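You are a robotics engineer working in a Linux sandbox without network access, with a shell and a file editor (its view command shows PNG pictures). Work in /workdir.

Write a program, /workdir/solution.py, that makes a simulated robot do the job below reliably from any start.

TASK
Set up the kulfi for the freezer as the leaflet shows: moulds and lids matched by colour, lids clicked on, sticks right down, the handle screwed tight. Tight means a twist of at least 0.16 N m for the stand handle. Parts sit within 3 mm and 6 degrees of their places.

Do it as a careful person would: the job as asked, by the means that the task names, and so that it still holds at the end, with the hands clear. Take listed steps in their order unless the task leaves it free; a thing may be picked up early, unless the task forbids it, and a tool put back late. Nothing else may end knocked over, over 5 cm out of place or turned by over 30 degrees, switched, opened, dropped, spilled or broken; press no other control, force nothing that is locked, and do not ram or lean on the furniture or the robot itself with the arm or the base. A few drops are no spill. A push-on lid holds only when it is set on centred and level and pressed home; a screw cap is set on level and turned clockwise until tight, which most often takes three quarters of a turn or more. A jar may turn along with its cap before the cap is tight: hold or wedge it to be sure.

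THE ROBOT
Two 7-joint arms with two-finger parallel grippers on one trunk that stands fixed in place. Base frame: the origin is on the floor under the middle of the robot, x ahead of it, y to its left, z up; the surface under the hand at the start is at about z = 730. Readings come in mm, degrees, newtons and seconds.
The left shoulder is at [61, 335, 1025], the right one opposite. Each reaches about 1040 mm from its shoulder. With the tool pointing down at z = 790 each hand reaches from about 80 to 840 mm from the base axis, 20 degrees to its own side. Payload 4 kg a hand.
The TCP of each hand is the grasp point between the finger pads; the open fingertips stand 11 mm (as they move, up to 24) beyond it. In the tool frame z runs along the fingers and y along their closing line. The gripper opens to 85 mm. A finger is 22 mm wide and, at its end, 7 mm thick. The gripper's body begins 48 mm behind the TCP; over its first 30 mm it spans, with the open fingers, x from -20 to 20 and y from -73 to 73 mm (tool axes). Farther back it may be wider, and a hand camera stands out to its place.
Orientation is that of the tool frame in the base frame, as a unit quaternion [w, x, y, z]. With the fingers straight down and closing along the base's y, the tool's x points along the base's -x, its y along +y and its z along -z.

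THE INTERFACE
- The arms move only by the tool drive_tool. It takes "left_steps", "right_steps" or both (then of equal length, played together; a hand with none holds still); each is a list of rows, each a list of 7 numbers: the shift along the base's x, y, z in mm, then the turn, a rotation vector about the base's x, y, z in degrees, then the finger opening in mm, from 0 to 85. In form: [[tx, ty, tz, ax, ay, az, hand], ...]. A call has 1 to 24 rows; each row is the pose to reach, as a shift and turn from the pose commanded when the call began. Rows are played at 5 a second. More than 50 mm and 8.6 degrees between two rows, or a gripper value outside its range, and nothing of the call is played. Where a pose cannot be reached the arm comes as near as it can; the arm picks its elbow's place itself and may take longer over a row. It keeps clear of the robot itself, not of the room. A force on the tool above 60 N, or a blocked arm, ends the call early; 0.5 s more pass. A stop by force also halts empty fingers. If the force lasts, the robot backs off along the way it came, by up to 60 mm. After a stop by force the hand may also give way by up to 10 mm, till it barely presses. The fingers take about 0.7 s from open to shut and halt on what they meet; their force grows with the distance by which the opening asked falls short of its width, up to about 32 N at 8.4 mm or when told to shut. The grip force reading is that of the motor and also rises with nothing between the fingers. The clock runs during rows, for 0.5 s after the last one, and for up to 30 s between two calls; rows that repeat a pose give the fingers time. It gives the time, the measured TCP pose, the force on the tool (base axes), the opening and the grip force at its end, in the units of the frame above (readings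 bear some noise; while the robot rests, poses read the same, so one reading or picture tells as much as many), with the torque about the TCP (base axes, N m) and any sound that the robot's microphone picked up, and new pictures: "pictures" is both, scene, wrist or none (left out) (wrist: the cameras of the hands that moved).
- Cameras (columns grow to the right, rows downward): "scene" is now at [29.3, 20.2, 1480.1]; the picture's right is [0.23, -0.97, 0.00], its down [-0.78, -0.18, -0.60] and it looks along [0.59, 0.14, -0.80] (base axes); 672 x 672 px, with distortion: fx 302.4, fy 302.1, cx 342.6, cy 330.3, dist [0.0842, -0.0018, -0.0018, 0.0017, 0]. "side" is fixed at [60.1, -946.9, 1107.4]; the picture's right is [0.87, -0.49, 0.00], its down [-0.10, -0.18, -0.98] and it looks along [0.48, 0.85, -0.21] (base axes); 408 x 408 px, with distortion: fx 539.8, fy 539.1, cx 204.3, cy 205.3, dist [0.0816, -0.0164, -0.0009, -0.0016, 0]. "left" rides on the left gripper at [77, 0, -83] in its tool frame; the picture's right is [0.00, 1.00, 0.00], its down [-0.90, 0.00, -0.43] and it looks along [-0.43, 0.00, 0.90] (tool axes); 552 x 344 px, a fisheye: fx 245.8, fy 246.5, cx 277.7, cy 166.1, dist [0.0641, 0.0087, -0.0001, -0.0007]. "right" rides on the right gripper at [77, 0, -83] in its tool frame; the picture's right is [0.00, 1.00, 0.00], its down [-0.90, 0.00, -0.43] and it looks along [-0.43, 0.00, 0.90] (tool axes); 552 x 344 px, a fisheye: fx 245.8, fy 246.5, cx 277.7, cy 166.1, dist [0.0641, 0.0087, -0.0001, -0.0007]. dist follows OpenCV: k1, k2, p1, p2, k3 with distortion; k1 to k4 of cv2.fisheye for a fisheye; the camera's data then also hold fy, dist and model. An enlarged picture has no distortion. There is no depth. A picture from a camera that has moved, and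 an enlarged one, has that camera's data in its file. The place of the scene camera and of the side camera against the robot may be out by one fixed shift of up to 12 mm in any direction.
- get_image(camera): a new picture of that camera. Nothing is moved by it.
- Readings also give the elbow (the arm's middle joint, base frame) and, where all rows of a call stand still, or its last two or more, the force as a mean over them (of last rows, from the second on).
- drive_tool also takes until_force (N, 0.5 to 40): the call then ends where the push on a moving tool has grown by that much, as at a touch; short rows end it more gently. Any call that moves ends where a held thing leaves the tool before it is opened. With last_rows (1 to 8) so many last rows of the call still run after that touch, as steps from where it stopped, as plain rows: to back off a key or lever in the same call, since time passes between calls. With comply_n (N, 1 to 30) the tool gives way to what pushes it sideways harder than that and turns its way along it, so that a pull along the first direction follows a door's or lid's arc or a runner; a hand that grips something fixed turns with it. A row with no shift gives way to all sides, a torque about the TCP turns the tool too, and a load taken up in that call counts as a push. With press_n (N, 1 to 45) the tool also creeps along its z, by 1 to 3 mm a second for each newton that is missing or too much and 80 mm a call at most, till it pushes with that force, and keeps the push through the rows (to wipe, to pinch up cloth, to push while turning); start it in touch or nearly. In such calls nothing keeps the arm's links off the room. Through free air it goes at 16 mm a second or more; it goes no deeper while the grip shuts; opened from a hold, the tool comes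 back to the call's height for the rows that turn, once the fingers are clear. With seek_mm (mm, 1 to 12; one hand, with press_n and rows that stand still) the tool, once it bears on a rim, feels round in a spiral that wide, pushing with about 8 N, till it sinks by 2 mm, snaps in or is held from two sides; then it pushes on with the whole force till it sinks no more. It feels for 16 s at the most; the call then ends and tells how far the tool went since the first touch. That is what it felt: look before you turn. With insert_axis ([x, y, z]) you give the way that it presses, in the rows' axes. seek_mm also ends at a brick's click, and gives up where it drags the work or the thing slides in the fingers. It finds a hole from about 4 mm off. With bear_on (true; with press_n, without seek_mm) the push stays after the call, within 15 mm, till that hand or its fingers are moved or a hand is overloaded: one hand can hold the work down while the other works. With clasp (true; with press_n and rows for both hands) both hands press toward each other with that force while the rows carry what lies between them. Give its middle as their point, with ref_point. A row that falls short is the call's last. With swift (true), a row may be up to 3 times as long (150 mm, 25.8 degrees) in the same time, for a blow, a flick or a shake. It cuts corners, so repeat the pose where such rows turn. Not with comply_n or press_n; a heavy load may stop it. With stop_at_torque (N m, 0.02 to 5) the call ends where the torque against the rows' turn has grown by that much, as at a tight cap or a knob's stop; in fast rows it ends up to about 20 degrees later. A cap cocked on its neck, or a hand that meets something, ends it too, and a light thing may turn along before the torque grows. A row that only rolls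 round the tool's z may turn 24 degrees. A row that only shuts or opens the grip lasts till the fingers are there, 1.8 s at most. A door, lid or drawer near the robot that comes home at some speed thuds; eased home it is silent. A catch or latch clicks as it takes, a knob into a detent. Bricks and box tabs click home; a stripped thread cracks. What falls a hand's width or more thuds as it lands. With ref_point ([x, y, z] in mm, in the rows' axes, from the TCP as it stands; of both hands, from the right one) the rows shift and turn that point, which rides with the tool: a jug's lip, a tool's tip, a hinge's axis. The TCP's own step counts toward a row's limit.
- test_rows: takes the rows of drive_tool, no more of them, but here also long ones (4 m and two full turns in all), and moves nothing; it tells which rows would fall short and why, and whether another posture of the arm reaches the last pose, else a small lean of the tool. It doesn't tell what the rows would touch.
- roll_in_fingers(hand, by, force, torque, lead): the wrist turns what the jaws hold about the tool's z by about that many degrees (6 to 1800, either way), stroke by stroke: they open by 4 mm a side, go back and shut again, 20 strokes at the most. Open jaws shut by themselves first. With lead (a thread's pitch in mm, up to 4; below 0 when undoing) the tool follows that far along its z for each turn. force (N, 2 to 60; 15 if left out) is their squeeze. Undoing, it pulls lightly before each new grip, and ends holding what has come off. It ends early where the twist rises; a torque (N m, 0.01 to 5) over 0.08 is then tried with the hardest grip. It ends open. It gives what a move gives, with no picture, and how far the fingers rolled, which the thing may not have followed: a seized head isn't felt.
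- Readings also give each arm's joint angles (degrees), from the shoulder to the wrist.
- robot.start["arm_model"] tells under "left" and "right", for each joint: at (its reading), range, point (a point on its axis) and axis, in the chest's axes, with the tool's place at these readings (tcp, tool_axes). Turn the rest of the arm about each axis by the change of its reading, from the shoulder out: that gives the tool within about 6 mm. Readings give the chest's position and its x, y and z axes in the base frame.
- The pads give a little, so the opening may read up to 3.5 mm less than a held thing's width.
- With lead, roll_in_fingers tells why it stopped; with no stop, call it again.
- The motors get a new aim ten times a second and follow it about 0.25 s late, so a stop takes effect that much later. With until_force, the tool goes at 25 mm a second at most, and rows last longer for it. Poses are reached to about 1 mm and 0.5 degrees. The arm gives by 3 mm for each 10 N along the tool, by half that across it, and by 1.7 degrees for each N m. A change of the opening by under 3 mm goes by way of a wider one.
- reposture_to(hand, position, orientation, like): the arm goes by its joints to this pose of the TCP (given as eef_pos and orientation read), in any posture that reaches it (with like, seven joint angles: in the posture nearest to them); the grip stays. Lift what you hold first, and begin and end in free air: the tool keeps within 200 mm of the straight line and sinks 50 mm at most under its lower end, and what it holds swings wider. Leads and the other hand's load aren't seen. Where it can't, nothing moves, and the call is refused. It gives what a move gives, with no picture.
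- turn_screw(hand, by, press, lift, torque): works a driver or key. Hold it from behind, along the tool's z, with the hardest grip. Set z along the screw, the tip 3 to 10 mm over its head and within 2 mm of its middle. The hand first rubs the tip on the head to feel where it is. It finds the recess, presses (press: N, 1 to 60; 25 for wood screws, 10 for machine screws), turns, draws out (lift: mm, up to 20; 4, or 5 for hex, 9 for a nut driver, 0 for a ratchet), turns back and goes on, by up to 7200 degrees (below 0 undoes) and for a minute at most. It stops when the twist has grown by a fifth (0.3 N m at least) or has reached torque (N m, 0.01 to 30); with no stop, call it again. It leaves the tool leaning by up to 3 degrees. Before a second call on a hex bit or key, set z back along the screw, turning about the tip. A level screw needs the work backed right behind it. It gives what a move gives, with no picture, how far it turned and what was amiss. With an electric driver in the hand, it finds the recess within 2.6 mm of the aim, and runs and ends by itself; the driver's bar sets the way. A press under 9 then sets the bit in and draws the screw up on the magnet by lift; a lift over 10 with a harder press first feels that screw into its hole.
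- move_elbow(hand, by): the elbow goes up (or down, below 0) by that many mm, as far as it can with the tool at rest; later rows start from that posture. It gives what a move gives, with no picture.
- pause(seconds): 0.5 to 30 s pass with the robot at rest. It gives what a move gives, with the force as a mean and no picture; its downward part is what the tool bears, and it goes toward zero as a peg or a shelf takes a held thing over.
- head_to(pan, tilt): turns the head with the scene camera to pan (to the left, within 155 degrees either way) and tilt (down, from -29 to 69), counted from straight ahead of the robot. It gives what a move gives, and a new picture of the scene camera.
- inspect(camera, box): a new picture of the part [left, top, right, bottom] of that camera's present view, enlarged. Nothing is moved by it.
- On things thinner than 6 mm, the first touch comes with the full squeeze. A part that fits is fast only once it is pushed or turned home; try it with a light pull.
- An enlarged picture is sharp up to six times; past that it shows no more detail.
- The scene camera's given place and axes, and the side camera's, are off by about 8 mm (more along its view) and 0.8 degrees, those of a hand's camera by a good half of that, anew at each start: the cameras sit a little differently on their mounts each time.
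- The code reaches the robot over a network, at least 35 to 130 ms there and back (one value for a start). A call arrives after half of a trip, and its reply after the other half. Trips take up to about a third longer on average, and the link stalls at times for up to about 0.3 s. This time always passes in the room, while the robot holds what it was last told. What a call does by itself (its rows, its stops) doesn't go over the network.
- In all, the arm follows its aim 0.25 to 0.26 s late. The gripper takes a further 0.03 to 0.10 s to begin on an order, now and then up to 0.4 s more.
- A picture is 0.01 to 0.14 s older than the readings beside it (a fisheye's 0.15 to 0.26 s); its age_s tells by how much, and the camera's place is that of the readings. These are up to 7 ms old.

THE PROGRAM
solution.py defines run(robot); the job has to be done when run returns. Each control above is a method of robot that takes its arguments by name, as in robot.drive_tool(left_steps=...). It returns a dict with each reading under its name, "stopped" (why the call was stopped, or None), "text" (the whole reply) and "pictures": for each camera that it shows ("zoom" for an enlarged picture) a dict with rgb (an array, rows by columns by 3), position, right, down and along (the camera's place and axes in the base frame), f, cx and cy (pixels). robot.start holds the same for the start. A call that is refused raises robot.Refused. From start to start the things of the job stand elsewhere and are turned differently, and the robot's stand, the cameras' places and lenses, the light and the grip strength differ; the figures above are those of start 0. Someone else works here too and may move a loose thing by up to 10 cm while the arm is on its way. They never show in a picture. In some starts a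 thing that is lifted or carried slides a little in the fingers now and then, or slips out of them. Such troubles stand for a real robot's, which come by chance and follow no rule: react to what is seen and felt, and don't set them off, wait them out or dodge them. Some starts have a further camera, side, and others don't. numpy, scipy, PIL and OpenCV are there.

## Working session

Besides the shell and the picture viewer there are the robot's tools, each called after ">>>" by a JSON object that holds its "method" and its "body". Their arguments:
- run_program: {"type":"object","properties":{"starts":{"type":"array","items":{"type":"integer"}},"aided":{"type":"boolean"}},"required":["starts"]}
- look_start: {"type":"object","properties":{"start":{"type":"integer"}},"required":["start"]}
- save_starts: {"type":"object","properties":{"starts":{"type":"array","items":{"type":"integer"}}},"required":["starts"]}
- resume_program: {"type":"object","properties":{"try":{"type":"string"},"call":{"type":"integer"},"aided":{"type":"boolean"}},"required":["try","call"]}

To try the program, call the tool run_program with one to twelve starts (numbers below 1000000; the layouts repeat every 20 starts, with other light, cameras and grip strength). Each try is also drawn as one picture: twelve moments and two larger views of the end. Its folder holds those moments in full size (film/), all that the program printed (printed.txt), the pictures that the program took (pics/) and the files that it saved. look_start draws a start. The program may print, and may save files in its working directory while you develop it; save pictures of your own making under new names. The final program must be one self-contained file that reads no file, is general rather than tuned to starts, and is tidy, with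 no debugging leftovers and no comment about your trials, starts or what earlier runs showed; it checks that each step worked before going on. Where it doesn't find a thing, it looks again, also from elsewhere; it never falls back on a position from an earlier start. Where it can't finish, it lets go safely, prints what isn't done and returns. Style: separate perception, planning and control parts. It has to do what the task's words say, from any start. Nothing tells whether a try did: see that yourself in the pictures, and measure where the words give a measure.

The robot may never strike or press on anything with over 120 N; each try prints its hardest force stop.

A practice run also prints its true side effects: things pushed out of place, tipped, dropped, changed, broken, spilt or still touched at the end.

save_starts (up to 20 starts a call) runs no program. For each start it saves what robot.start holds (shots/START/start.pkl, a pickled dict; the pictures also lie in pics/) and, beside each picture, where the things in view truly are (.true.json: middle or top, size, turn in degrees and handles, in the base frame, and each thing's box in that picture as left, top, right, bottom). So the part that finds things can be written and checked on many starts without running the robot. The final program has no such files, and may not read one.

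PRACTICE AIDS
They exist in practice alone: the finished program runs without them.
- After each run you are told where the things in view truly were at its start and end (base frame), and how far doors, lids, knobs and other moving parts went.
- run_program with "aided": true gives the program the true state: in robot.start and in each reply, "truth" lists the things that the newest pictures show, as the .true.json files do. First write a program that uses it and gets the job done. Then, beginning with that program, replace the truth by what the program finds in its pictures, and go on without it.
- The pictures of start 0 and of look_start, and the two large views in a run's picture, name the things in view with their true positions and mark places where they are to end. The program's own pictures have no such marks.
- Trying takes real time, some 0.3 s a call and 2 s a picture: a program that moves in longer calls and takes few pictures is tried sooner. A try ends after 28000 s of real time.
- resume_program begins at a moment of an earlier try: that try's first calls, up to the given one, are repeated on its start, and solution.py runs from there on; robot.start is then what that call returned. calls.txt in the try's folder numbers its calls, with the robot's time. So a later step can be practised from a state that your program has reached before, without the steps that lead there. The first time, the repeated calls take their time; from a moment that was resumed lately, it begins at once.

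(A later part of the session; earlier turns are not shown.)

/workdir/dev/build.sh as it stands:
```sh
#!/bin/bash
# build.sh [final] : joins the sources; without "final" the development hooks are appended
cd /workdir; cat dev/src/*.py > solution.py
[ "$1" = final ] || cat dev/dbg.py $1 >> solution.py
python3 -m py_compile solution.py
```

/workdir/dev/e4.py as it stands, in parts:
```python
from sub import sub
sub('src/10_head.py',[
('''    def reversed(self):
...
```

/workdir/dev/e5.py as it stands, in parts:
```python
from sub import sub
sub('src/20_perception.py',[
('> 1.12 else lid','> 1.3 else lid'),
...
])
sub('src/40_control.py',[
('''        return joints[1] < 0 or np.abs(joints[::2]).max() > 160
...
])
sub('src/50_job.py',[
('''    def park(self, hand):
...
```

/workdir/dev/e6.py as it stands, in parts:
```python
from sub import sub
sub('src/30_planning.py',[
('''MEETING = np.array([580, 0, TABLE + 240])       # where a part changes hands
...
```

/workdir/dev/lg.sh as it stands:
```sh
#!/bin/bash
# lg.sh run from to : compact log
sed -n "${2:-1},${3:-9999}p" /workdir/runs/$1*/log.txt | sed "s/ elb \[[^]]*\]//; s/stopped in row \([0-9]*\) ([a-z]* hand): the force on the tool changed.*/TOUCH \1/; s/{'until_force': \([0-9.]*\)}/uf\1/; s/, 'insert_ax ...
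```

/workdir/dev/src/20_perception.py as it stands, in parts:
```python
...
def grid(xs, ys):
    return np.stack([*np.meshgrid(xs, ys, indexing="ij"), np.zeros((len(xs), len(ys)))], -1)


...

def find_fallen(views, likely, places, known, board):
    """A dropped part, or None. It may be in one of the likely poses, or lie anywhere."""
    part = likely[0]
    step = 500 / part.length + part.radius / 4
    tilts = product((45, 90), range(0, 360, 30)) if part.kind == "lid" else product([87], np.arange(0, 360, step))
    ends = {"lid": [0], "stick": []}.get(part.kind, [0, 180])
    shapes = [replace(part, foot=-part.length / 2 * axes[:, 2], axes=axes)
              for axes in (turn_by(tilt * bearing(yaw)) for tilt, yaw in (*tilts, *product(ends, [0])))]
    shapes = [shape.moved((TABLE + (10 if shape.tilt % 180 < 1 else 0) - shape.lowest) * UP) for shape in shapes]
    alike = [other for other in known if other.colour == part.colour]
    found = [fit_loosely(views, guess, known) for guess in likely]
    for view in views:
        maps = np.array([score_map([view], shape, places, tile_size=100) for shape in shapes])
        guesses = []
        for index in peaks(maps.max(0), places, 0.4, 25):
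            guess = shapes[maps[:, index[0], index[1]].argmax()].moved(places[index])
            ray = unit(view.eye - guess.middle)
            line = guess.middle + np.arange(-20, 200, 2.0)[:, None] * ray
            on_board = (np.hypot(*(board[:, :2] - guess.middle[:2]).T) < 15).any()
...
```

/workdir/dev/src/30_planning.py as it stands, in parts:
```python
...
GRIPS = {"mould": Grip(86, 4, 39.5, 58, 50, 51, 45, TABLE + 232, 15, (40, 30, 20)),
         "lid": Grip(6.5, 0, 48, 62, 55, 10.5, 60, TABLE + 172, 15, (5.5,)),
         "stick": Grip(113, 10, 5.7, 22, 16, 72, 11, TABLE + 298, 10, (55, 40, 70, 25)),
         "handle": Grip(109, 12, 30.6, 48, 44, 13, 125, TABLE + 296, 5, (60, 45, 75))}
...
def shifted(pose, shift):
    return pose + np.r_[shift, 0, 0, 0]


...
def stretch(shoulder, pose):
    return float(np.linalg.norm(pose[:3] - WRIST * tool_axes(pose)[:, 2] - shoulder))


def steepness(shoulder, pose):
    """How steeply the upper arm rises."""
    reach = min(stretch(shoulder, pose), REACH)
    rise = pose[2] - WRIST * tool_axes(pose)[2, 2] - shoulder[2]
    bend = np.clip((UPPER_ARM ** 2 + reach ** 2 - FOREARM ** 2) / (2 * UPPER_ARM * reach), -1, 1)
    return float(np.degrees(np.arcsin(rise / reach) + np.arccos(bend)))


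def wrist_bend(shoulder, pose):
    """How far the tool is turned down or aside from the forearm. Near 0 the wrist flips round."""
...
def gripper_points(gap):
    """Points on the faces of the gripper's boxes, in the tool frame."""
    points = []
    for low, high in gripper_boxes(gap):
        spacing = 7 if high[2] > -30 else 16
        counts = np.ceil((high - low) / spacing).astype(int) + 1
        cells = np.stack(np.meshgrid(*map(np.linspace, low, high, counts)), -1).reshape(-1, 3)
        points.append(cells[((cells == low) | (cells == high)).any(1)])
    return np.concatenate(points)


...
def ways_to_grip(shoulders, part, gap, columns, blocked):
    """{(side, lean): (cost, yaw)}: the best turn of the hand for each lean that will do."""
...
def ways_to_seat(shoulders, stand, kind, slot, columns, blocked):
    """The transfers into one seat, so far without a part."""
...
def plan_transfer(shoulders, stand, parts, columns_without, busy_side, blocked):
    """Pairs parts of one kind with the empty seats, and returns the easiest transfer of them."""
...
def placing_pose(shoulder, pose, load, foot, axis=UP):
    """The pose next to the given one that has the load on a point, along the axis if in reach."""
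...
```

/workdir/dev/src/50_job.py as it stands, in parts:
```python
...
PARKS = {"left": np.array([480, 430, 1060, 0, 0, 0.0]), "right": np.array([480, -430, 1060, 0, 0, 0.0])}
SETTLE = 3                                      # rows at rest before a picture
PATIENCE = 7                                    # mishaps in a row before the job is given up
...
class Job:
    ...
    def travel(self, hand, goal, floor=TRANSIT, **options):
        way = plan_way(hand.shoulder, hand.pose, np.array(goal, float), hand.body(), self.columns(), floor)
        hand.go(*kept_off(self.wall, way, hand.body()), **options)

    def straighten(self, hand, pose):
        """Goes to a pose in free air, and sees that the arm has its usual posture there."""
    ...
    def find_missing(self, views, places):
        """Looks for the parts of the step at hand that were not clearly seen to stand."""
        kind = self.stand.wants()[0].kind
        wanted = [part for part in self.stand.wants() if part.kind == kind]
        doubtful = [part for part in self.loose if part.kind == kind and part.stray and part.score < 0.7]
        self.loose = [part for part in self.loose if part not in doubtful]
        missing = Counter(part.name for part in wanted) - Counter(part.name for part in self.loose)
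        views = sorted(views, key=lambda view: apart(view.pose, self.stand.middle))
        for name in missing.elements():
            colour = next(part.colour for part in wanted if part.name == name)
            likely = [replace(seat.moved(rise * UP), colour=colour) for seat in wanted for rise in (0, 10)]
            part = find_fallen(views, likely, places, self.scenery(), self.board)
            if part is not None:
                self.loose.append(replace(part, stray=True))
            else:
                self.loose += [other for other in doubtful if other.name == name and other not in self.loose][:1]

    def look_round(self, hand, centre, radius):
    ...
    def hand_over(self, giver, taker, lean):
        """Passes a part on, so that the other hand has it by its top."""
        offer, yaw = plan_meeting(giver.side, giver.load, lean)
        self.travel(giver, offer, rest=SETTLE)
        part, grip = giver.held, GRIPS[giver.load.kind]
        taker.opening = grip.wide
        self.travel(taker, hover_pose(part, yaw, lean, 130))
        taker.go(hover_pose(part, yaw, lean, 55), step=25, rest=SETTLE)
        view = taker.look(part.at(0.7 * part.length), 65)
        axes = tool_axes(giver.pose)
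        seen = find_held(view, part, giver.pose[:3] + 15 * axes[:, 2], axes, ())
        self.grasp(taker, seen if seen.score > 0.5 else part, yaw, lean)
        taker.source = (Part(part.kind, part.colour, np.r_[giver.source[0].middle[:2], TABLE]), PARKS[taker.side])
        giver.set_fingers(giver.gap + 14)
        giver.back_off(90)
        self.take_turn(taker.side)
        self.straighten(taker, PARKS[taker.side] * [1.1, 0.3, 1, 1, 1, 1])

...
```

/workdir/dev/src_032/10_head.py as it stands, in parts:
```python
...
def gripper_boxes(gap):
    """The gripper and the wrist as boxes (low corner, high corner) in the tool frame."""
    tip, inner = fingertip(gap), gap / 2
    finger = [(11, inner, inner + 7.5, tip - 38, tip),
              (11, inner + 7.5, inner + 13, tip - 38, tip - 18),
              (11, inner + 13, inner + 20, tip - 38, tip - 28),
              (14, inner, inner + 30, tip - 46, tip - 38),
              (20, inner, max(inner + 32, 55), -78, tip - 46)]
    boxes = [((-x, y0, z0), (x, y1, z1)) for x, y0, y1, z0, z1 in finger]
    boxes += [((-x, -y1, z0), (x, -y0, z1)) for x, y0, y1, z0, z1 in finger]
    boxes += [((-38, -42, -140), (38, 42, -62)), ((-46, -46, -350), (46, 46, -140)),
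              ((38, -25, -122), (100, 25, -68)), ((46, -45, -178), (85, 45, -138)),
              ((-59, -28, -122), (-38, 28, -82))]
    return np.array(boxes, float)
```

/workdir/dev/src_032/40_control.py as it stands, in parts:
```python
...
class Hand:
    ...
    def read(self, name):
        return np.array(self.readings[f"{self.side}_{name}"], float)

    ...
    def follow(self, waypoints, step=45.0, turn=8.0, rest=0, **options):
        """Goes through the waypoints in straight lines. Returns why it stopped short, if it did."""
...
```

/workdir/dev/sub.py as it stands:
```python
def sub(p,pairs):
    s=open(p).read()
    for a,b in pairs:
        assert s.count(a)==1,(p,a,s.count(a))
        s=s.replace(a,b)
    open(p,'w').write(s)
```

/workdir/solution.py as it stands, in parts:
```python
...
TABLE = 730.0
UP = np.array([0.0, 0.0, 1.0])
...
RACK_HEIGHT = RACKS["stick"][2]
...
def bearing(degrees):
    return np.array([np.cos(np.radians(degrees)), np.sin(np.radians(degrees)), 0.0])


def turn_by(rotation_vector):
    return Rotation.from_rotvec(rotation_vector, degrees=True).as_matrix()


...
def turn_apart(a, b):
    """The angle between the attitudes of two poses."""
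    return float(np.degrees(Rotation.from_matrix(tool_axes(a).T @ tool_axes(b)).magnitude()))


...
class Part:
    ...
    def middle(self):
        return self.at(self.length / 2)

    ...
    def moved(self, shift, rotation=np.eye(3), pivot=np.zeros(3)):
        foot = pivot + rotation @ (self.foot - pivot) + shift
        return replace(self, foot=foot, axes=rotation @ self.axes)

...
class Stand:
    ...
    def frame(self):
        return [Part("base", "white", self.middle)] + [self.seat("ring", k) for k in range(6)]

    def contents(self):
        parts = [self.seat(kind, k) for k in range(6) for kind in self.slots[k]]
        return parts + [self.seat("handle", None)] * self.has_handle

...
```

```bash
cd /workdir/dev; for s in 6 7 13 18; do echo "== $s"; grep -n "FALLEN.*None\|RESCUE\|DRAG\|!!\|DROP\|<< put_in\|<< examine" /workdir/runs/033_start$s/log.txt | cut -c1-170 | sed 's/array//g; s/np.float64//g; s/  */ /g'; grep -n -B1 "!!.*stopped" /workdir/runs/033_start$s/log.txt | grep drive | sed 's/  */ /g' | cut -c1-250;  grep -o "wall [0-9]*" /workdir/runs/033_start$s/log.txt | tr '\n' ' '; done
```

```text
== 6
49: 109.9 DROP green mould(718.1,384.4,871.8 t0.2 s0.77)
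86: 181.4 << examine green mould(699.8,402.2,743.1 t84.6 s0.79) mid [703.36 358.52 747.26] axis [ 0.08 -0.99 0.09]
87: 181.4 RESCUE None 1 s
97: 199.1 << examine orange mould(757.1,286.2,743.6 t85.4 s0.80) mid [776.14 246.72 747.1 ] axis [ 0.43 -0.9 0.08]
98: 199.1 RESCUE ('left', 'h', 30, 'open', 46, ([768.7, 262. , 757.8, 115.8, -14.6, 0. ]), 'cost', (1.2), 'axis(tool)', ([-0.98, 0. , 0.17]), 
143: 254.5 << put_in 
153: 271.2 << examine green mould(699.6,402.4,742.8 t84.4 s0.80) mid [703.2 358.72 747.05] axis [ 0.08 -0.99 0.1 ]
154: 271.2 RESCUE None 2 s
156: 271.2 DRAG ('left', 'h', (44.0), 'open', 42, ([703.1, 359.8, 758. , 94.7, -5.6, 0. ]), 'cost', (0.4), 'shift', ([50., 0., 0.])
201: 365.1 << examine green mould(751.7,402.8,742.1 t84.7 s0.78) mid [755.82 359.18 746.25] axis [ 0.09 -0.99 0.09]
202: 365.1 RESCUE ('left', 'h', 40, 'open', 48, ([752.1, 367.4, 762.2, 93.6, -15.2, -10.3]), 'cost', (2.2), 'axis(tool)', ([-0.98, -0. , 0.17]),
232: 411.1 DROP green mould(505.7,-122.4,880.5 t19.6 s0.70)
267: 483.0 << examine green mould(673.9,160.3,722.1 t33.7 s0.65) mid [684.23 182.46 758.74] axis [0.24 0.5 0.83]
273: 501.1 !! pick Trouble the green mould is no longer where it was seen
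293: 525.3 FALLEN [53, 52, 56, 51, 55, 54] None 94 s
325: 582.1 << put_in 
339: 596.2 DROP pink mould(551.1,485.1,873.5 t0.3 s0.71)
364: 621.9 FALLEN [62, 65, 61, 64, 60, 63] None 90 s
376: 668.7 << examine pink mould(723.4,620.0,742.6 t83.1 s0.74) mid [762.48 600.45 747.9 ] axis [ 0.89 -0.44 0.12]
377: 668.7 RESCUE ('left', 'h', 30, 'open', 46, ([746.9, 608.3, 758. , 153.4, -16.9, 0. ]), 'cost', (1.4), 'axis(tool)', ([-0.98, 0. , 0.17]),
423: 727.8 << put_in 
464: 777.9 FALLEN [74, 77, 73, 76, 72, 75] None 80 s
474: 823.2 << examine green mould(556.0,360.1,734.2 t0.0 s0.88) mid [555.99 360.1 778.23] axis [0. 0. 1.]
505: 849.0 << put_in 
545: 905.5 FALLEN [86, 89, 85, 88, 84, 87] None 68 s
555: 950.5 << examine orange mould(556.7,283.1,734.3 t0.0 s0.88) mid [556.68 283.15 778.33] axis [0. 0. 1.]
586: 979.5 << put_in 
wall 746 wall 746 wall 746 wall 751 wall 743 wall 746 wall 746 wall 746 == 7
49: 107.6 DROP green mould(715.2,338.9,872.4 t0.3 s0.79)
83: 178.8 << examine green mould(716.4,332.1,742.0 t83.8 s0.78) mid [709.72 375.36 746.73] axis [-0.15 0.98 0.11]
84: 178.8 RESCUE ('left', 'h', 20, 'open', 44, ([713.2, 352.6, 756. , -81.2, 3.8, -0. ]), 'cost', (1.4), 'axis(tool)', ([-0.98, -0. , -0.17]), 
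130: 232.1 << put_in 
145: 249.2 DROP orange mould(723.0,236.7,873.2 t0.1 s0.67)
180: 320.6 << examine orange mould(700.7,214.7,743.7 t84.4 s0.79) mid [740.57 196.6 747.93] axis [ 0.91 -0.41 0.1 ]
181: 320.6 RESCUE None 1 s
183: 320.6 DRAG ('left', 'h', (44.0), 'open', 42, ([738.5, 205.3, 766.9, -20.9, 15. , -20.6]), 'cost', (5.5), 'shift', ([-9., 49., 0.])
227: 409.7 << examine orange mould(692.0,262.4,742.8 t84.8 s0.79) mid [731.58 243.59 746.87] axis [ 0.9 -0.43 0.09]
228: 409.7 RESCUE ('left', 'h', 40, 'open', 48, ([725.2, 246.6, 757.8, -25.4, 15.2, -0. ]), 'cost', (1.4), 'axis(tool)', ([ 0.98, -0. , 0.17]),
272: 459.6 << put_in 
287: 478.2 DROP pink mould(650.9,479.1,872.5 t0.1 s0.72)
322: 549.1 << examine pink mould(649.0,504.6,743.5 t84.8 s0.78) mid [646.03 548.36 747.41] axis [-0.07 0.99 0.09]
323: 549.1 RESCUE ('left', 'h', 40, 'open', 48, ([646.5, 541.3, 758.4, -86.1, -15.2, 0. ]), 'cost', (0.7), 'axis(tool)', ([-0.98, -0. , 0.17]),
370: 605.2 << put_in 
418: 702.2 << examine green mould(550.8,299.0,734.3 t0.0 s0.86) mid [550.81 299. 778.26] axis [0. 0. 1.]
448: 728.9 << put_in 
496: 814.5 << examine pink mould(563.6,478.8,729.2 t0.0 s0.84) mid [563.56 478.85 773.2 ] axis [0. 0. 1.]
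525: 841.1 << put_in 
wall 698 wall 696 wall 698 wall 696 wall 698 wall 698 wall 698 == 13
49: 111.8 DROP green mould(727.2,384.6,873.5 t0.2 s0.69)
84: 185.6 << examine green mould(728.3,377.7,743.5 t84.3 s0.80) mid [732.92 421.22 747.92] axis [0.11 0.99 0.1 ]
85: 185.6 RESCUE ('left', 'h', 40, 'open', 48, ([732.2, 414.2, 758.6, 83.9, 15.7, -0. ]), 'cost', (1.6), 'axis(tool)', ([0.98, 0. , 0.17]), 'sl
126: 276.9 << examine green mould(729.2,389.8,741.5 t79.7 s0.81) mid [734.59 432.71 749.37] axis [0.12 0.98 0.18]
127: 276.9 RESCUE ('left', 'h', 20, 'open', 44, ([729.1, 409.6, 759.7, -98.9, -0.4, 9.8]), 'cost', (1.5), 'axis(tool)', ([-0.98, 0. , -0.17]),
167: 362.8 << examine green mould(734.1,391.9,742.4 t84.2 s0.80) mid [739.36 435.39 746.88] axis [0.12 0.99 0.1 ]
168: 362.8 RESCUE ('left', 'h', 40, 'open', 48, ([738.5, 428.3, 757.5, 83.1, 15.8, -0. ]), 'cost', (1.6), 'axis(tool)', ([ 0.98, -0. , 0.17]),
215: 419.1 << put_in 
230: 437.0 DROP orange mould(706.5,276.9,872.0 t0.1 s0.71)
265: 511.0 << examine orange mould(757.0,350.7,742.6 t84.5 s0.75) mid [799.92 341.9 746.9 ] axis [ 0.97 -0.2 0.1 ]
266: 511.0 RESCUE ('left', 'h', 40, 'open', 48, ([793. , 343.3, 757.7, -11.6, 15.5, -0. ]), 'cost', (1.3), 'axis(tool)', ([ 0.98, -0. , 0.17]),
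313: 565.0 << put_in 
328: 582.5 DROP pink mould(622.3,585.1,872.5 t0.2 s0.74)
363: 655.9 << examine pink mould(617.8,592.9,742.8 t83.9 s0.76) mid [639.11 554.67 747.51] axis [ 0.48 -0.87 0.11]
364: 655.9 RESCUE ('left', 'h', 20, 'open', 44, ([625.6, 578.9, 758.2, 119.1, -16.1, -0. ]), 'cost', (1.7), 'axis(tool)', ([-0.98, -0. , 0.17]),
410: 714.5 << put_in 
460: 810.6 << examine green mould(558.2,366.9,734.4 t0.0 s0.83) mid [558.18 366.88 778.43] axis [0. 0. 1.]
490: 835.2 << put_in 
538: 923.5 << examine pink mould(566.9,513.1,728.9 t0.0 s0.83) mid [566.9 513.12 772.93] axis [0. 0. 1.]
567: 948.8 << put_in 
wall 748 wall 746 wall 751 wall 741 wall 746 wall 746 wall 746 wall 746 == 18
48: 108.9 DROP green mould(648.2,420.2,873.2 t0.1 s0.69)
83: 181.6 << examine green mould(636.8,412.3,764.9 t83.4 s0.78) mid [607.57 444.83 770. ] axis [-0.66 0.74 0.12]
84: 181.6 RESCUE ('left', 'h', 20, 'open', 44, ([626.1, 424.2, 780.4, -48.1, -16.6, -0. ]), 'cost', (1.6), 'axis(tool)', ([-0.98, 0. , 0.17]), 
130: 237.7 << put_in 
145: 256.1 DROP orange mould(758.8,405.0,873.7 t0.1 s0.67)
181: 329.1 << examine orange mould(784.6,378.8,743.4 t84.3 s0.78) mid [751.41 350.18 747.76] axis [-0.75 -0.65 0.1 ]
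182: 329.1 RESCUE ('left', 'h', 30, 'open', 46, ([759.2, 360.6, 762.2, 42.5, 4.1, -10. ]), 'cost', (1.4), 'axis(tool)', ([-0.98, -0. , -0.17]),
228: 386.4 << put_in 
243: 405.6 DROP pink mould(673.6,552.5,872.7 t0.4 s0.78)
278: 478.9 << examine pink mould(670.6,554.3,743.5 t85.3 s0.78) mid [700.06 521.84 747.13] axis [ 0.67 -0.74 0.08]
279: 478.9 RESCUE ('left', 'h', 40, 'open', 48, ([696.8, 525.5, 757.8, 132.2, -4.7, -0. ]), 'cost', (0.5), 'axis(tool)', ([-1., 0., -0.]), 'slot
324: 536.7 << put_in 
339: 556.0 DROP green mould(712.0,703.0,845.7 t12.5 s0.70)
374: 631.2 << examine green mould(732.7,696.0,743.4 t84.8 s0.77) mid [774.44 682.69 747.38] axis [ 0.95 -0.3 0.09]
375: 631.2 RESCUE ('left', 'h', 40, 'open', 48, ([762.1, 683.4, 763.8, 158.5, -24.8, -11. ]), 'cost', (2.8), 'axis(tool)', ([-0.94, -0. , 0.34]),
421: 696.3 << put_in 
469: 787.0 << examine pink mould(546.0,538.7,729.4 t0.0 s0.79) mid [546.04 538.73 773.38] axis [0. 0. 1.]
498: 812.5 << put_in 
wall 793 wall 793 wall 793 wall 796 wall 796 wall 793 
```

```bash
cd /workdir/dev; cat > t25.py <<'E'
import re,sys,glob
for r in sys.argv[1:]:
  for d in sorted(glob.glob(f'/workdir/runs/{r}')):
    L=open(d+'/log.txt').read().split('\n')
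    for i,l in enumerate(L):
        m=re.search(r'drive (\w) (\d+) +(\{.*\})? *-> \[(.*?)\] miss \[(.*?)\] gap (\S+) F \[(.*?)\]',l)
        if m and not m.group(3):
            miss=[abs(float(x)) for x in m.group(5).split()]; F=[abs(float(x)) for x in m.group(7).split()]
            if max(miss)>9 or max(F)>9 or 'stopped' in l: print(d[14:],i+1,re.sub(' +',' ',l)[:230])
E
python3 t25.py '033*'
```

```text
033_start13 94  202.8 drive l 5 -> [731.9 414.3 789.8 84. 15.8 -0.2] miss [ 0.2 -0.2 -1.2] gap 0.0 F [ 0.4 0.3 -0.3] Tz 0.01 elb [ 8 63 23 51 -6 64 -79] stopped in row 5 (left hand): the held thing left the tool; the commanded pose is now the me
033_start13 135  289.9 drive l 5 -> [728.8 409.1 789.9 -98.8 -0.4 9.6] miss [ 0.2 0.3 -0.1] gap 0.0 F [ 0.4 -0.8 1.4] Tz -0.02 elb [-14 58 -15 63 13 50 98] stopped in row 5 (left hand): the held thing left the tool; the commanded pose is now the 
033_start13 424  735.2 drive l 24 -> [692.5 549. 964.5 12.8 -2.9 -11.5] miss [-96.1 44.4 -16.8] gap 39.8 F [-0.4 -0.3 -1.6] Tz 0.03 elb [-24 70 -26 3 14 111 6] left hand out of reach, approached as far as the arm can: row 15 (row 15: joint 4 at i
033_start13 503  850.1 drive l 21 -> [680.7 609.3 965.8 6.6 -1.9 -0.2] miss [ 72.6 46.7 -35.8] gap 40.0 F [-1. -0.5 -0.3] Tz -0.01 elb [-24 69 -16 2 16 110 17] left hand out of reach, approached as far as the arm can: row 10 (row 10: joint 4 at i
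033_start18 435  714.2 drive l 11 -> [672.8 693.9 966. -1.3 27.7 -8.8] miss [ 8.7 12.1 -36. ] gap 40.7 F [-0.6 0.2 -0.2] Tz 0.0 elb [-44 49 -8 51 -20 64 49] the left forearm leant on something, up to 79 N stops so far: 1 stopped in row 10 (left h
033_start6 437  746.6 drive l 16 -> [685. 638.2 963. -19.1 8.6 -6.9] miss [ 8.8 17.8 -33. ] gap 40.3 F [ 0. -0.7 -1.3] Tz -0.02 elb [-31 70 -13 2 1 107 47] left hand out of reach, approached as far as the arm can: row 12 (row 12: joint 4 at its 
033_start6 519  872.1 drive r 24 -> [477. 260.4 965.7 3.4 11.6 -1.7] miss [ 69. 107. -0.1] gap 39.8 F [ 0.7 0.3 -1.4] Tz 0.01 elb [ 59 69 6 2 4 102 -52] right hand out of reach, approached as far as the arm can: row 22 (row 22: joint 4 at its en
033_start7 384  625.4 drive l 18 -> [673.8 583. 964.5 -16.2 -5.8 -1. ] miss [ 12.4 25.5 -34.5] gap 39.4 F [-0.4 -0.9 -1.8] Tz 0.03 elb [-21 68 -1 3 4 112 38] left hand out of reach, approached as far as the arm can: row 12 (row 12: joint 4 at it
033_start7 461  744.0 drive l 21 -> [684.4 562.6 964.3 17.9 -4.3 -5.8] miss [ 27.2 45.9 -34.3] gap 39.8 F [ 0.6 -0.1 -1.3] Tz 0.01 elb [-22 67 5 5 -11 111 3] left hand out of reach, approached as far as the arm can: row 11 (row 11: the arm is st
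```

```bash
cd /workdir/dev; W=260 ./lg.sh 033_start13 86 97; W=260 ./lg.sh 033_start13 128 138;  W=260 ./lg.sh 033_start13 169 180; W=220 ./lg.sh 032_start4 183 195
```

```text
 185.6 >> pinch 
 194.4 drive l 24 -> [731.3 400.2 835.8 83.6 15.8 -0.1] miss [-0.6 0.5 1. ] gap 48.6 F [-0.4 0. 0.4] Tz 0.0
 195.4 drive l 1 -> [731.1 400. 805.3 83.6 15.8 0.1] miss [-0.4 0.7 1.4] gap 48.6 F [ 0.2 0.2 -0.1] Tz 0.04
 197.7 drive l 5 uf5 -> [731.1 412.7 766. 84. 15.8 -0.2] miss [ 0.8 -0.7 0.3] gap 48.6 F [ 0. 1.4 -0.6] Tz 0.03
 199.5 drive l 6 uf3 -> [732.1 413.9 758.7 84. 15.8 -0.2] miss [ 0.1 0.3 -0.1] gap 48.6 F [0.3 0. 0.1] Tz 0.02
 200.7 drive l 1 -> [732. 414. 758.7 84. 15.8 -0.2] miss [ 0.1 0.1 -0.1] gap 34.6 F [-0.5 0.4 -0.1] Tz 0.03
 200.7 << pinch 
 200.7 TRUTH call 65 green mould(736,433,747 y174 t85)
 202.8 drive l 5 -> [731.9 414.3 789.8 84. 15.8 -0.2] miss [ 0.2 -0.2 -1.2] gap 0.0 F [ 0.4 0.3 -0.3] Tz 0.01 stopped in row 5 (left hand): the held thing left the tool
 202.8 >> clear_hands
 203.8 drive l 1 -> [731.9 414.3 789.8 84. 15.8 -0.2] miss [0. 0. 0.] gap 11.8 F [ 0.2 -0.9 0.5] Tz 0.01
 205.1 drive l 3 -> [731. 403.3 826.6 84. 15.8 -0.2] miss [-0.3 0.2 1.7] gap 11.8 F [-0.3 0.2 -0.2] Tz -0.04
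 276.9 >> pinch 
 282.4 drive l 12 -> [721.2 411. 810.2 -98.9 -0.6 10. ] miss [-0.6 -0.5 -1.2] gap 44.3 F [ 0.7 -0.1 1.3] Tz 0.02
 284.8 drive l 5 uf5 -> [727.5 410.2 765.9 -98.9 -0.6 10. ] miss [ 0.3 -0.5 1.7] gap 44.3 F [-0.1 -0.7 0.3] Tz 0.03
 286.6 drive l 6 uf3 -> [728.7 409. 759.9 -98.8 -0.4 9.6] miss [ 0.4 0.6 -0.2] gap 44.3 F [ 0.8 -0.2 0.7] Tz 0.0
 287.8 drive l 1 -> [728.8 409. 760. -99. -0.5 9.6] miss [ 0.2 0.4 -0.2] gap 31.2 F [ 0. -0.2 -0.2] Tz 0.01
 287.8 << pinch 
 287.8 TRUTH call 93 green mould(741,435,747 y174 t85)
 289.9 drive l 5 -> [728.8 409.1 789.9 -98.8 -0.4 9.6] miss [ 0.2 0.3 -0.1] gap 0.0 F [ 0.4 -0.8 1.4] Tz -0.02 stopped in row 5 (left hand): the held thing left the tool
 289.9 >> clear_hands
 290.9 drive l 1 -> [728.9 409.1 790.1 -98.8 -0.4 9.6] miss [-0.1 0. -0.2] gap 12.2 F [ 0.5 0.2 -0.7] Tz 0.0
 292.2 drive l 3 -> [721. 410.2 829. -98.8 -0.4 9.6] miss [ 1.3 -0.4 0.5] gap 12.2 F [-0.1 -0.1 -0.7] Tz 0.04
 362.8 >> pinch 
 371.2 drive l 23 -> [737.4 416.2 806.1 82.9 15.8 0.2] miss [-0.5 -1.4 -0.5] gap 48.2 F [-0.1 0.7 0.1] Tz -0.01
 373.6 drive l 5 uf5 -> [738.6 426.6 764.4 83. 15.7 0.1] miss [-0.3 -0.4 0.8] gap 48.2 F [1.4 0.1 0. ] Tz 0.03
 375.4 drive l 6 uf3 -> [738.2 427.6 756.8 83. 15.7 0.1] miss [0.3 0.7 0.7] gap 48.2 F [ 0.7 -0.6 0.5] Tz 0.02
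 375.4 TRUTH call 120 green mould(739,435,747 y175 t85)
 376.7 drive l 1 -> [738.3 427.8 757.3 83. 15.7 0.1] miss [ 0.1 0.3 -0. ] gap 34.2 F [-0.2 0. 0.1] Tz -0.01
 376.7 << pinch 
 376.7 TRUTH call 121 green mould(739,435,777 y175 t85)
 378.3 drive l 5 -> [737.7 426.9 787.2 83. 15.7 0.1] miss [0.7 1.2 0.1] gap 34.2 F [-0.8 -1.4 -1.5] Tz 0.0
 378.3 >> hand_over left right 20
 378.3 TRUTH call 122 green mould(621,83,939 y32 t56)
 384.1 drive l 24 -> [617.1 94.2 944.2 -54.6 43.9 -17.1] miss [-1.1 0.1 0.1] gap 34.2 F [ 0.1 -0.2 -1.1] Tz 0.0
 347.0 >> pick_up left 
 354.4 drive l 12 -> [621.4 671.2 807.6 -74.6 -15.5 -0.2] miss [-1.9 -1.6 -0.7] gap 48.0 F [-0.5 0.2 0. ] Tz 0.0
 356.7 drive l 5 uf5 -> [616.9 682.4 764.5 -74.6 -15.5 -0.2] miss [-0.4 -2. 1.9] gap 48.0 F [0.3 0.1 0.5] Tz 0.01
 358.4 drive l 5 uf3 -> [615.1 681.7 759.8 -74.6 -15.4 -0.3] miss [ 0.9 0.7 -1.1] gap 48.0 F [ 0.7 0. -0.4] Tz -0.01
 359.6 drive l 1 -> [615.2 681.7 759.9 -74.5 -15.5 0.4] miss [ 0.5 0.5 -0.9] gap 34.9 F [ 1. -0.6 0. ] Tz 0.0
 359.6 TRUTH call 118 pink mould(613,689,776 y-163 t85)
 361.3 drive l 5 -> [615.2 681.3 789. -74.5 -15.4 0.3] miss [0.5 0.9 0. ] gap 34.9 F [-0.5 -0.2 -0.9] Tz 0.02
 361.3 << pick_up 
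 361.3 >> hand_over left right 30
 361.3 TRUTH call 119 pink mould(599,636,747 y-172 t85)
 363.5 drive l 24 -> [613.3 631.4 920.1 -60.2 -14.1 0.6] miss [ -2.7 -480.2 2.9] gap 0.0 F [ 1. -1.5 0.4] Tz 0.01 stopped in row 8 (left hand): the held thing left the tool
 363.5 !! hand_over Trouble the pink mould slipped out of the left hand
 363.5 >> clear_hands
```

```bash
cd /workdir/dev; cat > /tmp/p.py <<'E'
from sub import sub
sub('src/10_head.py',[('''((-46, -46, -350), (46, 46, -140)),
              ((38, -25, -122), (100, 25, -68)), ((46, -45, -178), (85, 45, -138)),
              ((-59, -28, -122), (-38, 28, -82))]''','''((-46, -46, -230), (46, 46, -140)),
              ((38, -25, -122), (100, 25, -68)), ((46, -45, -178), (85, 45, -138)),
              ((-59, -28, -122), (-38, 28, -82)), ((-62, -62, -370), (62, 62, -230))]''')])
sub('src/30_planning.py',[('spacing = 7 if high[2] > -30 else 16','spacing = 7 if high[2] > -30 else 16 if high[2] > -200 else 35')])
sub('src/50_job.py',[('self.straighten(taker, PARKS[taker.side] * [1.1, 0.3, 1, 1, 1, 1])','self.straighten(taker, STOPOVERS[taker.side])'),
('''SETTLE = 3 ''','''STOPOVERS = {"left": np.array([610, 130, 1030, 0, 10, 0.0]), "right": np.array([610, -130, 1030, 0, 10, 0.0])}
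SETTLE = 3 ''')])
E
PYTHONPATH=. python3 /tmp/p.py; cat > /tmp/s.py <<'E'
exec(open('off.py').read())
sh=np.array([61,335,1025.])
for p in ([610,130,1030,0,10,0],[528,129,1060,0,0,0],[590,130,1030,0,10,0]):
    p=np.array(p,float); print(stretch(sh,p),steepness(sh,p),wrist_bend(sh,p))
E
python3 /tmp/s.py; python3 t24.py; grep -n "unwind\|reposture" /workdir/runs/03[23]*/calls.txt | wc -l
```

```text
619.0946584576886 57.72358537451016 75.14108472323026
615.7964355207002 62.09733846055139 85.14269834082012
603.2146886228475 60.394798007724575 73.43755089000246
032_start3 wall 646.0 rescue None 24
   drag ('right', np.float64(112.5), array([541., -85., 791.,  73.,  -0.,  -0.]), np.float64(6.2), np.float64(15.8), 0.7, array([ 61., -51.,   0.])) 15
032_start6 wall 746.0 rescue None 1
   drag ('left', np.float64(61.599999999999994), array([697., 301., 773.,  81.,   5.,  10.]), np.float64(10.0), np.float64(11.5), 5.1, array([25., 43.,  0.])) 3
032_start7 wall 698.5 rescue None 1
   drag ('left', np.float64(8.8), array([741., 648., 766.,  11.,  24.,  22.]), np.float64(9.0), np.float64(1.3), 0.1, array([-61., -51.,   0.])) 0
032_start7 wall 698.5 rescue None 1
   drag ('left', np.float64(26.4), array([759., 659., 768.,   0.,  14.,  31.]), np.float64(10.3), np.float64(-2.2), 3.4, array([-25., -43.,   0.])) 0
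032_start7 wall 698.5 rescue None 1
   drag None 0
032_start7 wall 698.5 rescue None 1
   drag ('left', np.float64(44.0), array([697., 646., 762., -86., -15.,  10.]), np.float64(1.8), np.float64(10.1), 0.0, array([-40., -69.,   0.])) 0
032_start7 wall 698.5 rescue ('left', 40, array([700., 643., 758., -90., -15.,  -0.]), np.float64(0.8), 0.0) 1
   drag ('left', np.float64(44.0), array([700., 647., 758., -90., -15.,  -0.]), np.float64(0.9), np.float64(13.4), 0.0, array([-40., -69.,   0.])) 0
0
```

```bash
cd /workdir/dev; ./build.sh; python3 sim1.py | tail -2; ./build.sh final; cd ..; wc solution.py; awk 'length>110' solution.py | cut -c1-140; python3 -m pyflakes solution.py 2>&1 | head; python3 - <<'E'
import re
s=open('/workdir/solution.py').read()
for n in re.findall(r'def (\w+)',s)+re.findall(r'^([A-Z_]+) ?[=,]',s,re.M):
    if len(re.findall(r'\b'+n+r'\b',s))<2: print('unused',n)
E
```

```text
Done. The handle is tightened to 0.50 N m.
258 1910
 1864 11105 92071 solution.py
            total = np.mean([np.roll(maps[top.name], -offsets[slot].astype(int), (0, 1)) for slot, top in tops], 0)
    tilts = product((45, 90), range(0, 360, 30)) if part.kind == "lid" else product([87], np.arange(0, 360, step))
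    shapes = [shape.moved((TABLE + (10 if shape.tilt % 180 < 1 else 0) - shape.lowest) * UP) for shape in shapes]
    takes = [ways_to_grip(shoulders, part, GRIPS[kind].wide, columns_without(part), blocked) for part in parts]
    puts = [put for slot in slots for put in ways_to_seat(shoulders, stand, part.kind, slot, columns, blocked)]
            if stopped or np.abs(piece[-1] - self.pose)[:3].max() > 12 or turn_apart(piece[-1], self.pose) > 5:
        return bool(self.follow([shifted(self.aim, -drop * UP)], step=2.5 if drop < 30 else 4.5, until_force=4))
        return [*self.stand.frame(), *self.stand.contents(), *(part for part in self.loose if part not in but)]
                self.loose += [other for other in doubtful if other.name == name and other not in self.loose][:1]
            seen = find_fallen(views, [part], grid(part.middle[0] + span, part.middle[1] + span), others, self.board)
        taker.source = (Part(part.kind, part.colour, np.r_[giver.source[0].middle[:2], TABLE]), PARKS[taker.side])
        self.travel(hand, placing_pose(hand.shoulder, pose, hand.load, home.foot + (RACK_HEIGHT + 6) * UP, home.axis))
        plan = plan_transfer(self.shoulders, self.stand, parts, self.surroundings, self.busy_side, self.blocked)
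python3.13: No module named pyflakes
unused run
```

```bash
cd /workdir/dev; cat > /tmp/p.py <<'E'
from sub import sub
sub('src/20_perception.py',[
('''            total = np.mean([np.roll(maps[top.name], -offsets[slot].astype(int), (0, 1)) for slot, top in tops], 0)
            total = cv2.GaussianBlur(total, (0, 0), 0.8)
''','''            layers = [np.roll(maps[top.name], -offsets[slot].astype(int), (0, 1)) for slot, top in tops]
            total = cv2.GaussianBlur(np.mean(layers, 0), (0, 0), 0.8)
'''),
('''def find_fallen(views, likely, places, known, board):
    """A dropped part, or None. It may be in one of the likely poses, or lie anywhere."""
    part = likely[0]
    step = 500 / part.length + part.radius / 4
    tilts = product((45, 90), range(0, 360, 30)) if part.kind == "lid" else product([87], np.arange(0, 360, step))
    ends = {"lid": [0], "stick": []}.get(part.kind, [0, 180])
    shapes = [replace(part, foot=-part.length / 2 * axes[:, 2], axes=axes)
              for axes in (turn_by(tilt * bearing(yaw)) for tilt, yaw in (*tilts, *product(ends, [0])))]
    shapes = [shape.moved((TABLE + (10 if shape.tilt % 180 < 1 else 0) - shape.lowest) * UP) for shape in shapes]
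    alike = [other for other in known if other.colour == part.colour]
''','''def resting_shapes(part):
    """The attitudes in which a part may come to rest, each over the origin at the table's height."""
    if part.kind == "lid":
        attitudes = [*product((45, 90), range(0, 360, 30)), (0, 0)]
    else:
        attitudes = list(product([87], np.arange(0, 360, 500 / part.length + part.radius / 4)))
        attitudes += [(0, 0), (180, 0)] * (part.kind != "stick")
    shapes = []
    for tilt, yaw in attitudes:
        axes = turn_by(tilt * bearing(yaw))
        shape = replace(part, foot=-part.length / 2 * axes[:, 2], axes=axes)
        shapes.append(shape.moved((TABLE + (0 if tilt % 180 else 10) - shape.lowest) * UP))
    return shapes


def find_fallen(views, likely, places, known, board):
    """A dropped part, or None. It may be in one of the likely poses, or lie anywhere."""
    part, shapes = likely[0], resting_shapes(likely[0])
    alike = [other for other in known if other.colour == part.colour]
''')])
sub('src/30_planning.py',[
('''    takes = [ways_to_grip(shoulders, part, GRIPS[kind].wide, columns_without(part), blocked) for part in parts]
''','''    takes = [ways_to_grip(shoulders, part, GRIPS[kind].wide, columns_without(part), blocked)
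             for part in parts]
'''),
('''    puts = [put for slot in slots for put in ways_to_seat(shoulders, stand, part.kind, slot, columns, blocked)]
''','''    puts = [put for slot in slots
            for put in ways_to_seat(shoulders, stand, part.kind, slot, columns, blocked)]
''')])
sub('src/40_control.py',[
('''            if stopped or np.abs(piece[-1] - self.pose)[:3].max() > 12 or turn_apart(piece[-1], self.pose) > 5:
''','''            short = np.abs(piece[-1] - self.pose)[:3].max() > 12 or turn_apart(piece[-1], self.pose) > 5
            if stopped or short:
'''),
('''        return bool(self.follow([shifted(self.aim, -drop * UP)], step=2.5 if drop < 30 else 4.5, until_force=4))
''','''        step = 2.5 if drop < 30 else 4.5
        return bool(self.follow([shifted(self.aim, -drop * UP)], step=step, until_force=4))
''')])
sub('src/50_job.py',[
('''        return [*self.stand.frame(), *self.stand.contents(), *(part for part in self.loose if part not in but)]
''','''        return self.stand.frame() + self.stand.contents() + [part for part in self.loose if part not in but]
'''),
('''            if part is not None:
                self.loose.append(replace(part, stray=True))
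            else:
                self.loose += [other for other in doubtful if other.name == name and other not in self.loose][:1]
''','''            if part is None:
                spare = [other for other in doubtful if other.name == name and other not in self.loose]
                self.loose += spare[:1]
            else:
                self.loose.append(replace(part, stray=True))
'''),
('''            seen = find_fallen(views, [part], grid(part.middle[0] + span, part.middle[1] + span), others, self.board)
''','''            places = grid(part.middle[0] + span, part.middle[1] + span)
            seen = find_fallen(views, [part], places, others, self.board)
'''),
('''        taker.source = (Part(part.kind, part.colour, np.r_[giver.source[0].middle[:2], TABLE]), PARKS[taker.side])
''','''        where_it_lay = np.r_[giver.source[0].middle[:2], TABLE]
        taker.source = (Part(part.kind, part.colour, where_it_lay), PARKS[taker.side])
'''),
('''        self.travel(hand, placing_pose(hand.shoulder, pose, hand.load, home.foot + (RACK_HEIGHT + 6) * UP, home.axis))
''','''        over = home.foot + (RACK_HEIGHT + 6) * UP
        self.travel(hand, placing_pose(hand.shoulder, pose, hand.load, over, home.axis))
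'''),
('''        plan = plan_transfer(self.shoulders, self.stand, parts, self.surroundings, self.busy_side, self.blocked)
''','''        plan = plan_transfer(self.shoulders, self.stand, parts, self.surroundings, self.busy_side,
                             self.blocked)
''')])
E
PYTHONPATH=. python3 /tmp/p.py; ./build.sh; python3 sim1.py | tail -2; python3 t22.py 030_start38,28,lid,orange 028_start31,14,mould,green; ./build.sh final; cd ..; awk 'length>110' solution.py; tail -4 solution.py
```

```text
Done. The handle is tightened to 0.50 N m.
258 1910
030_start38,28,lid,orange ('orange lid(721.3,-35.5,732.4 t2.3 s0.95)', array([721.49, -35.19, 741.91])) 10
028_start31,14,mould,green ('green mould(755.0,342.5,745.3 t86.8 s0.95)', array([779.86, 306.28, 747.71])) 13


def run(robot):
    Job(robot).do_all()
```

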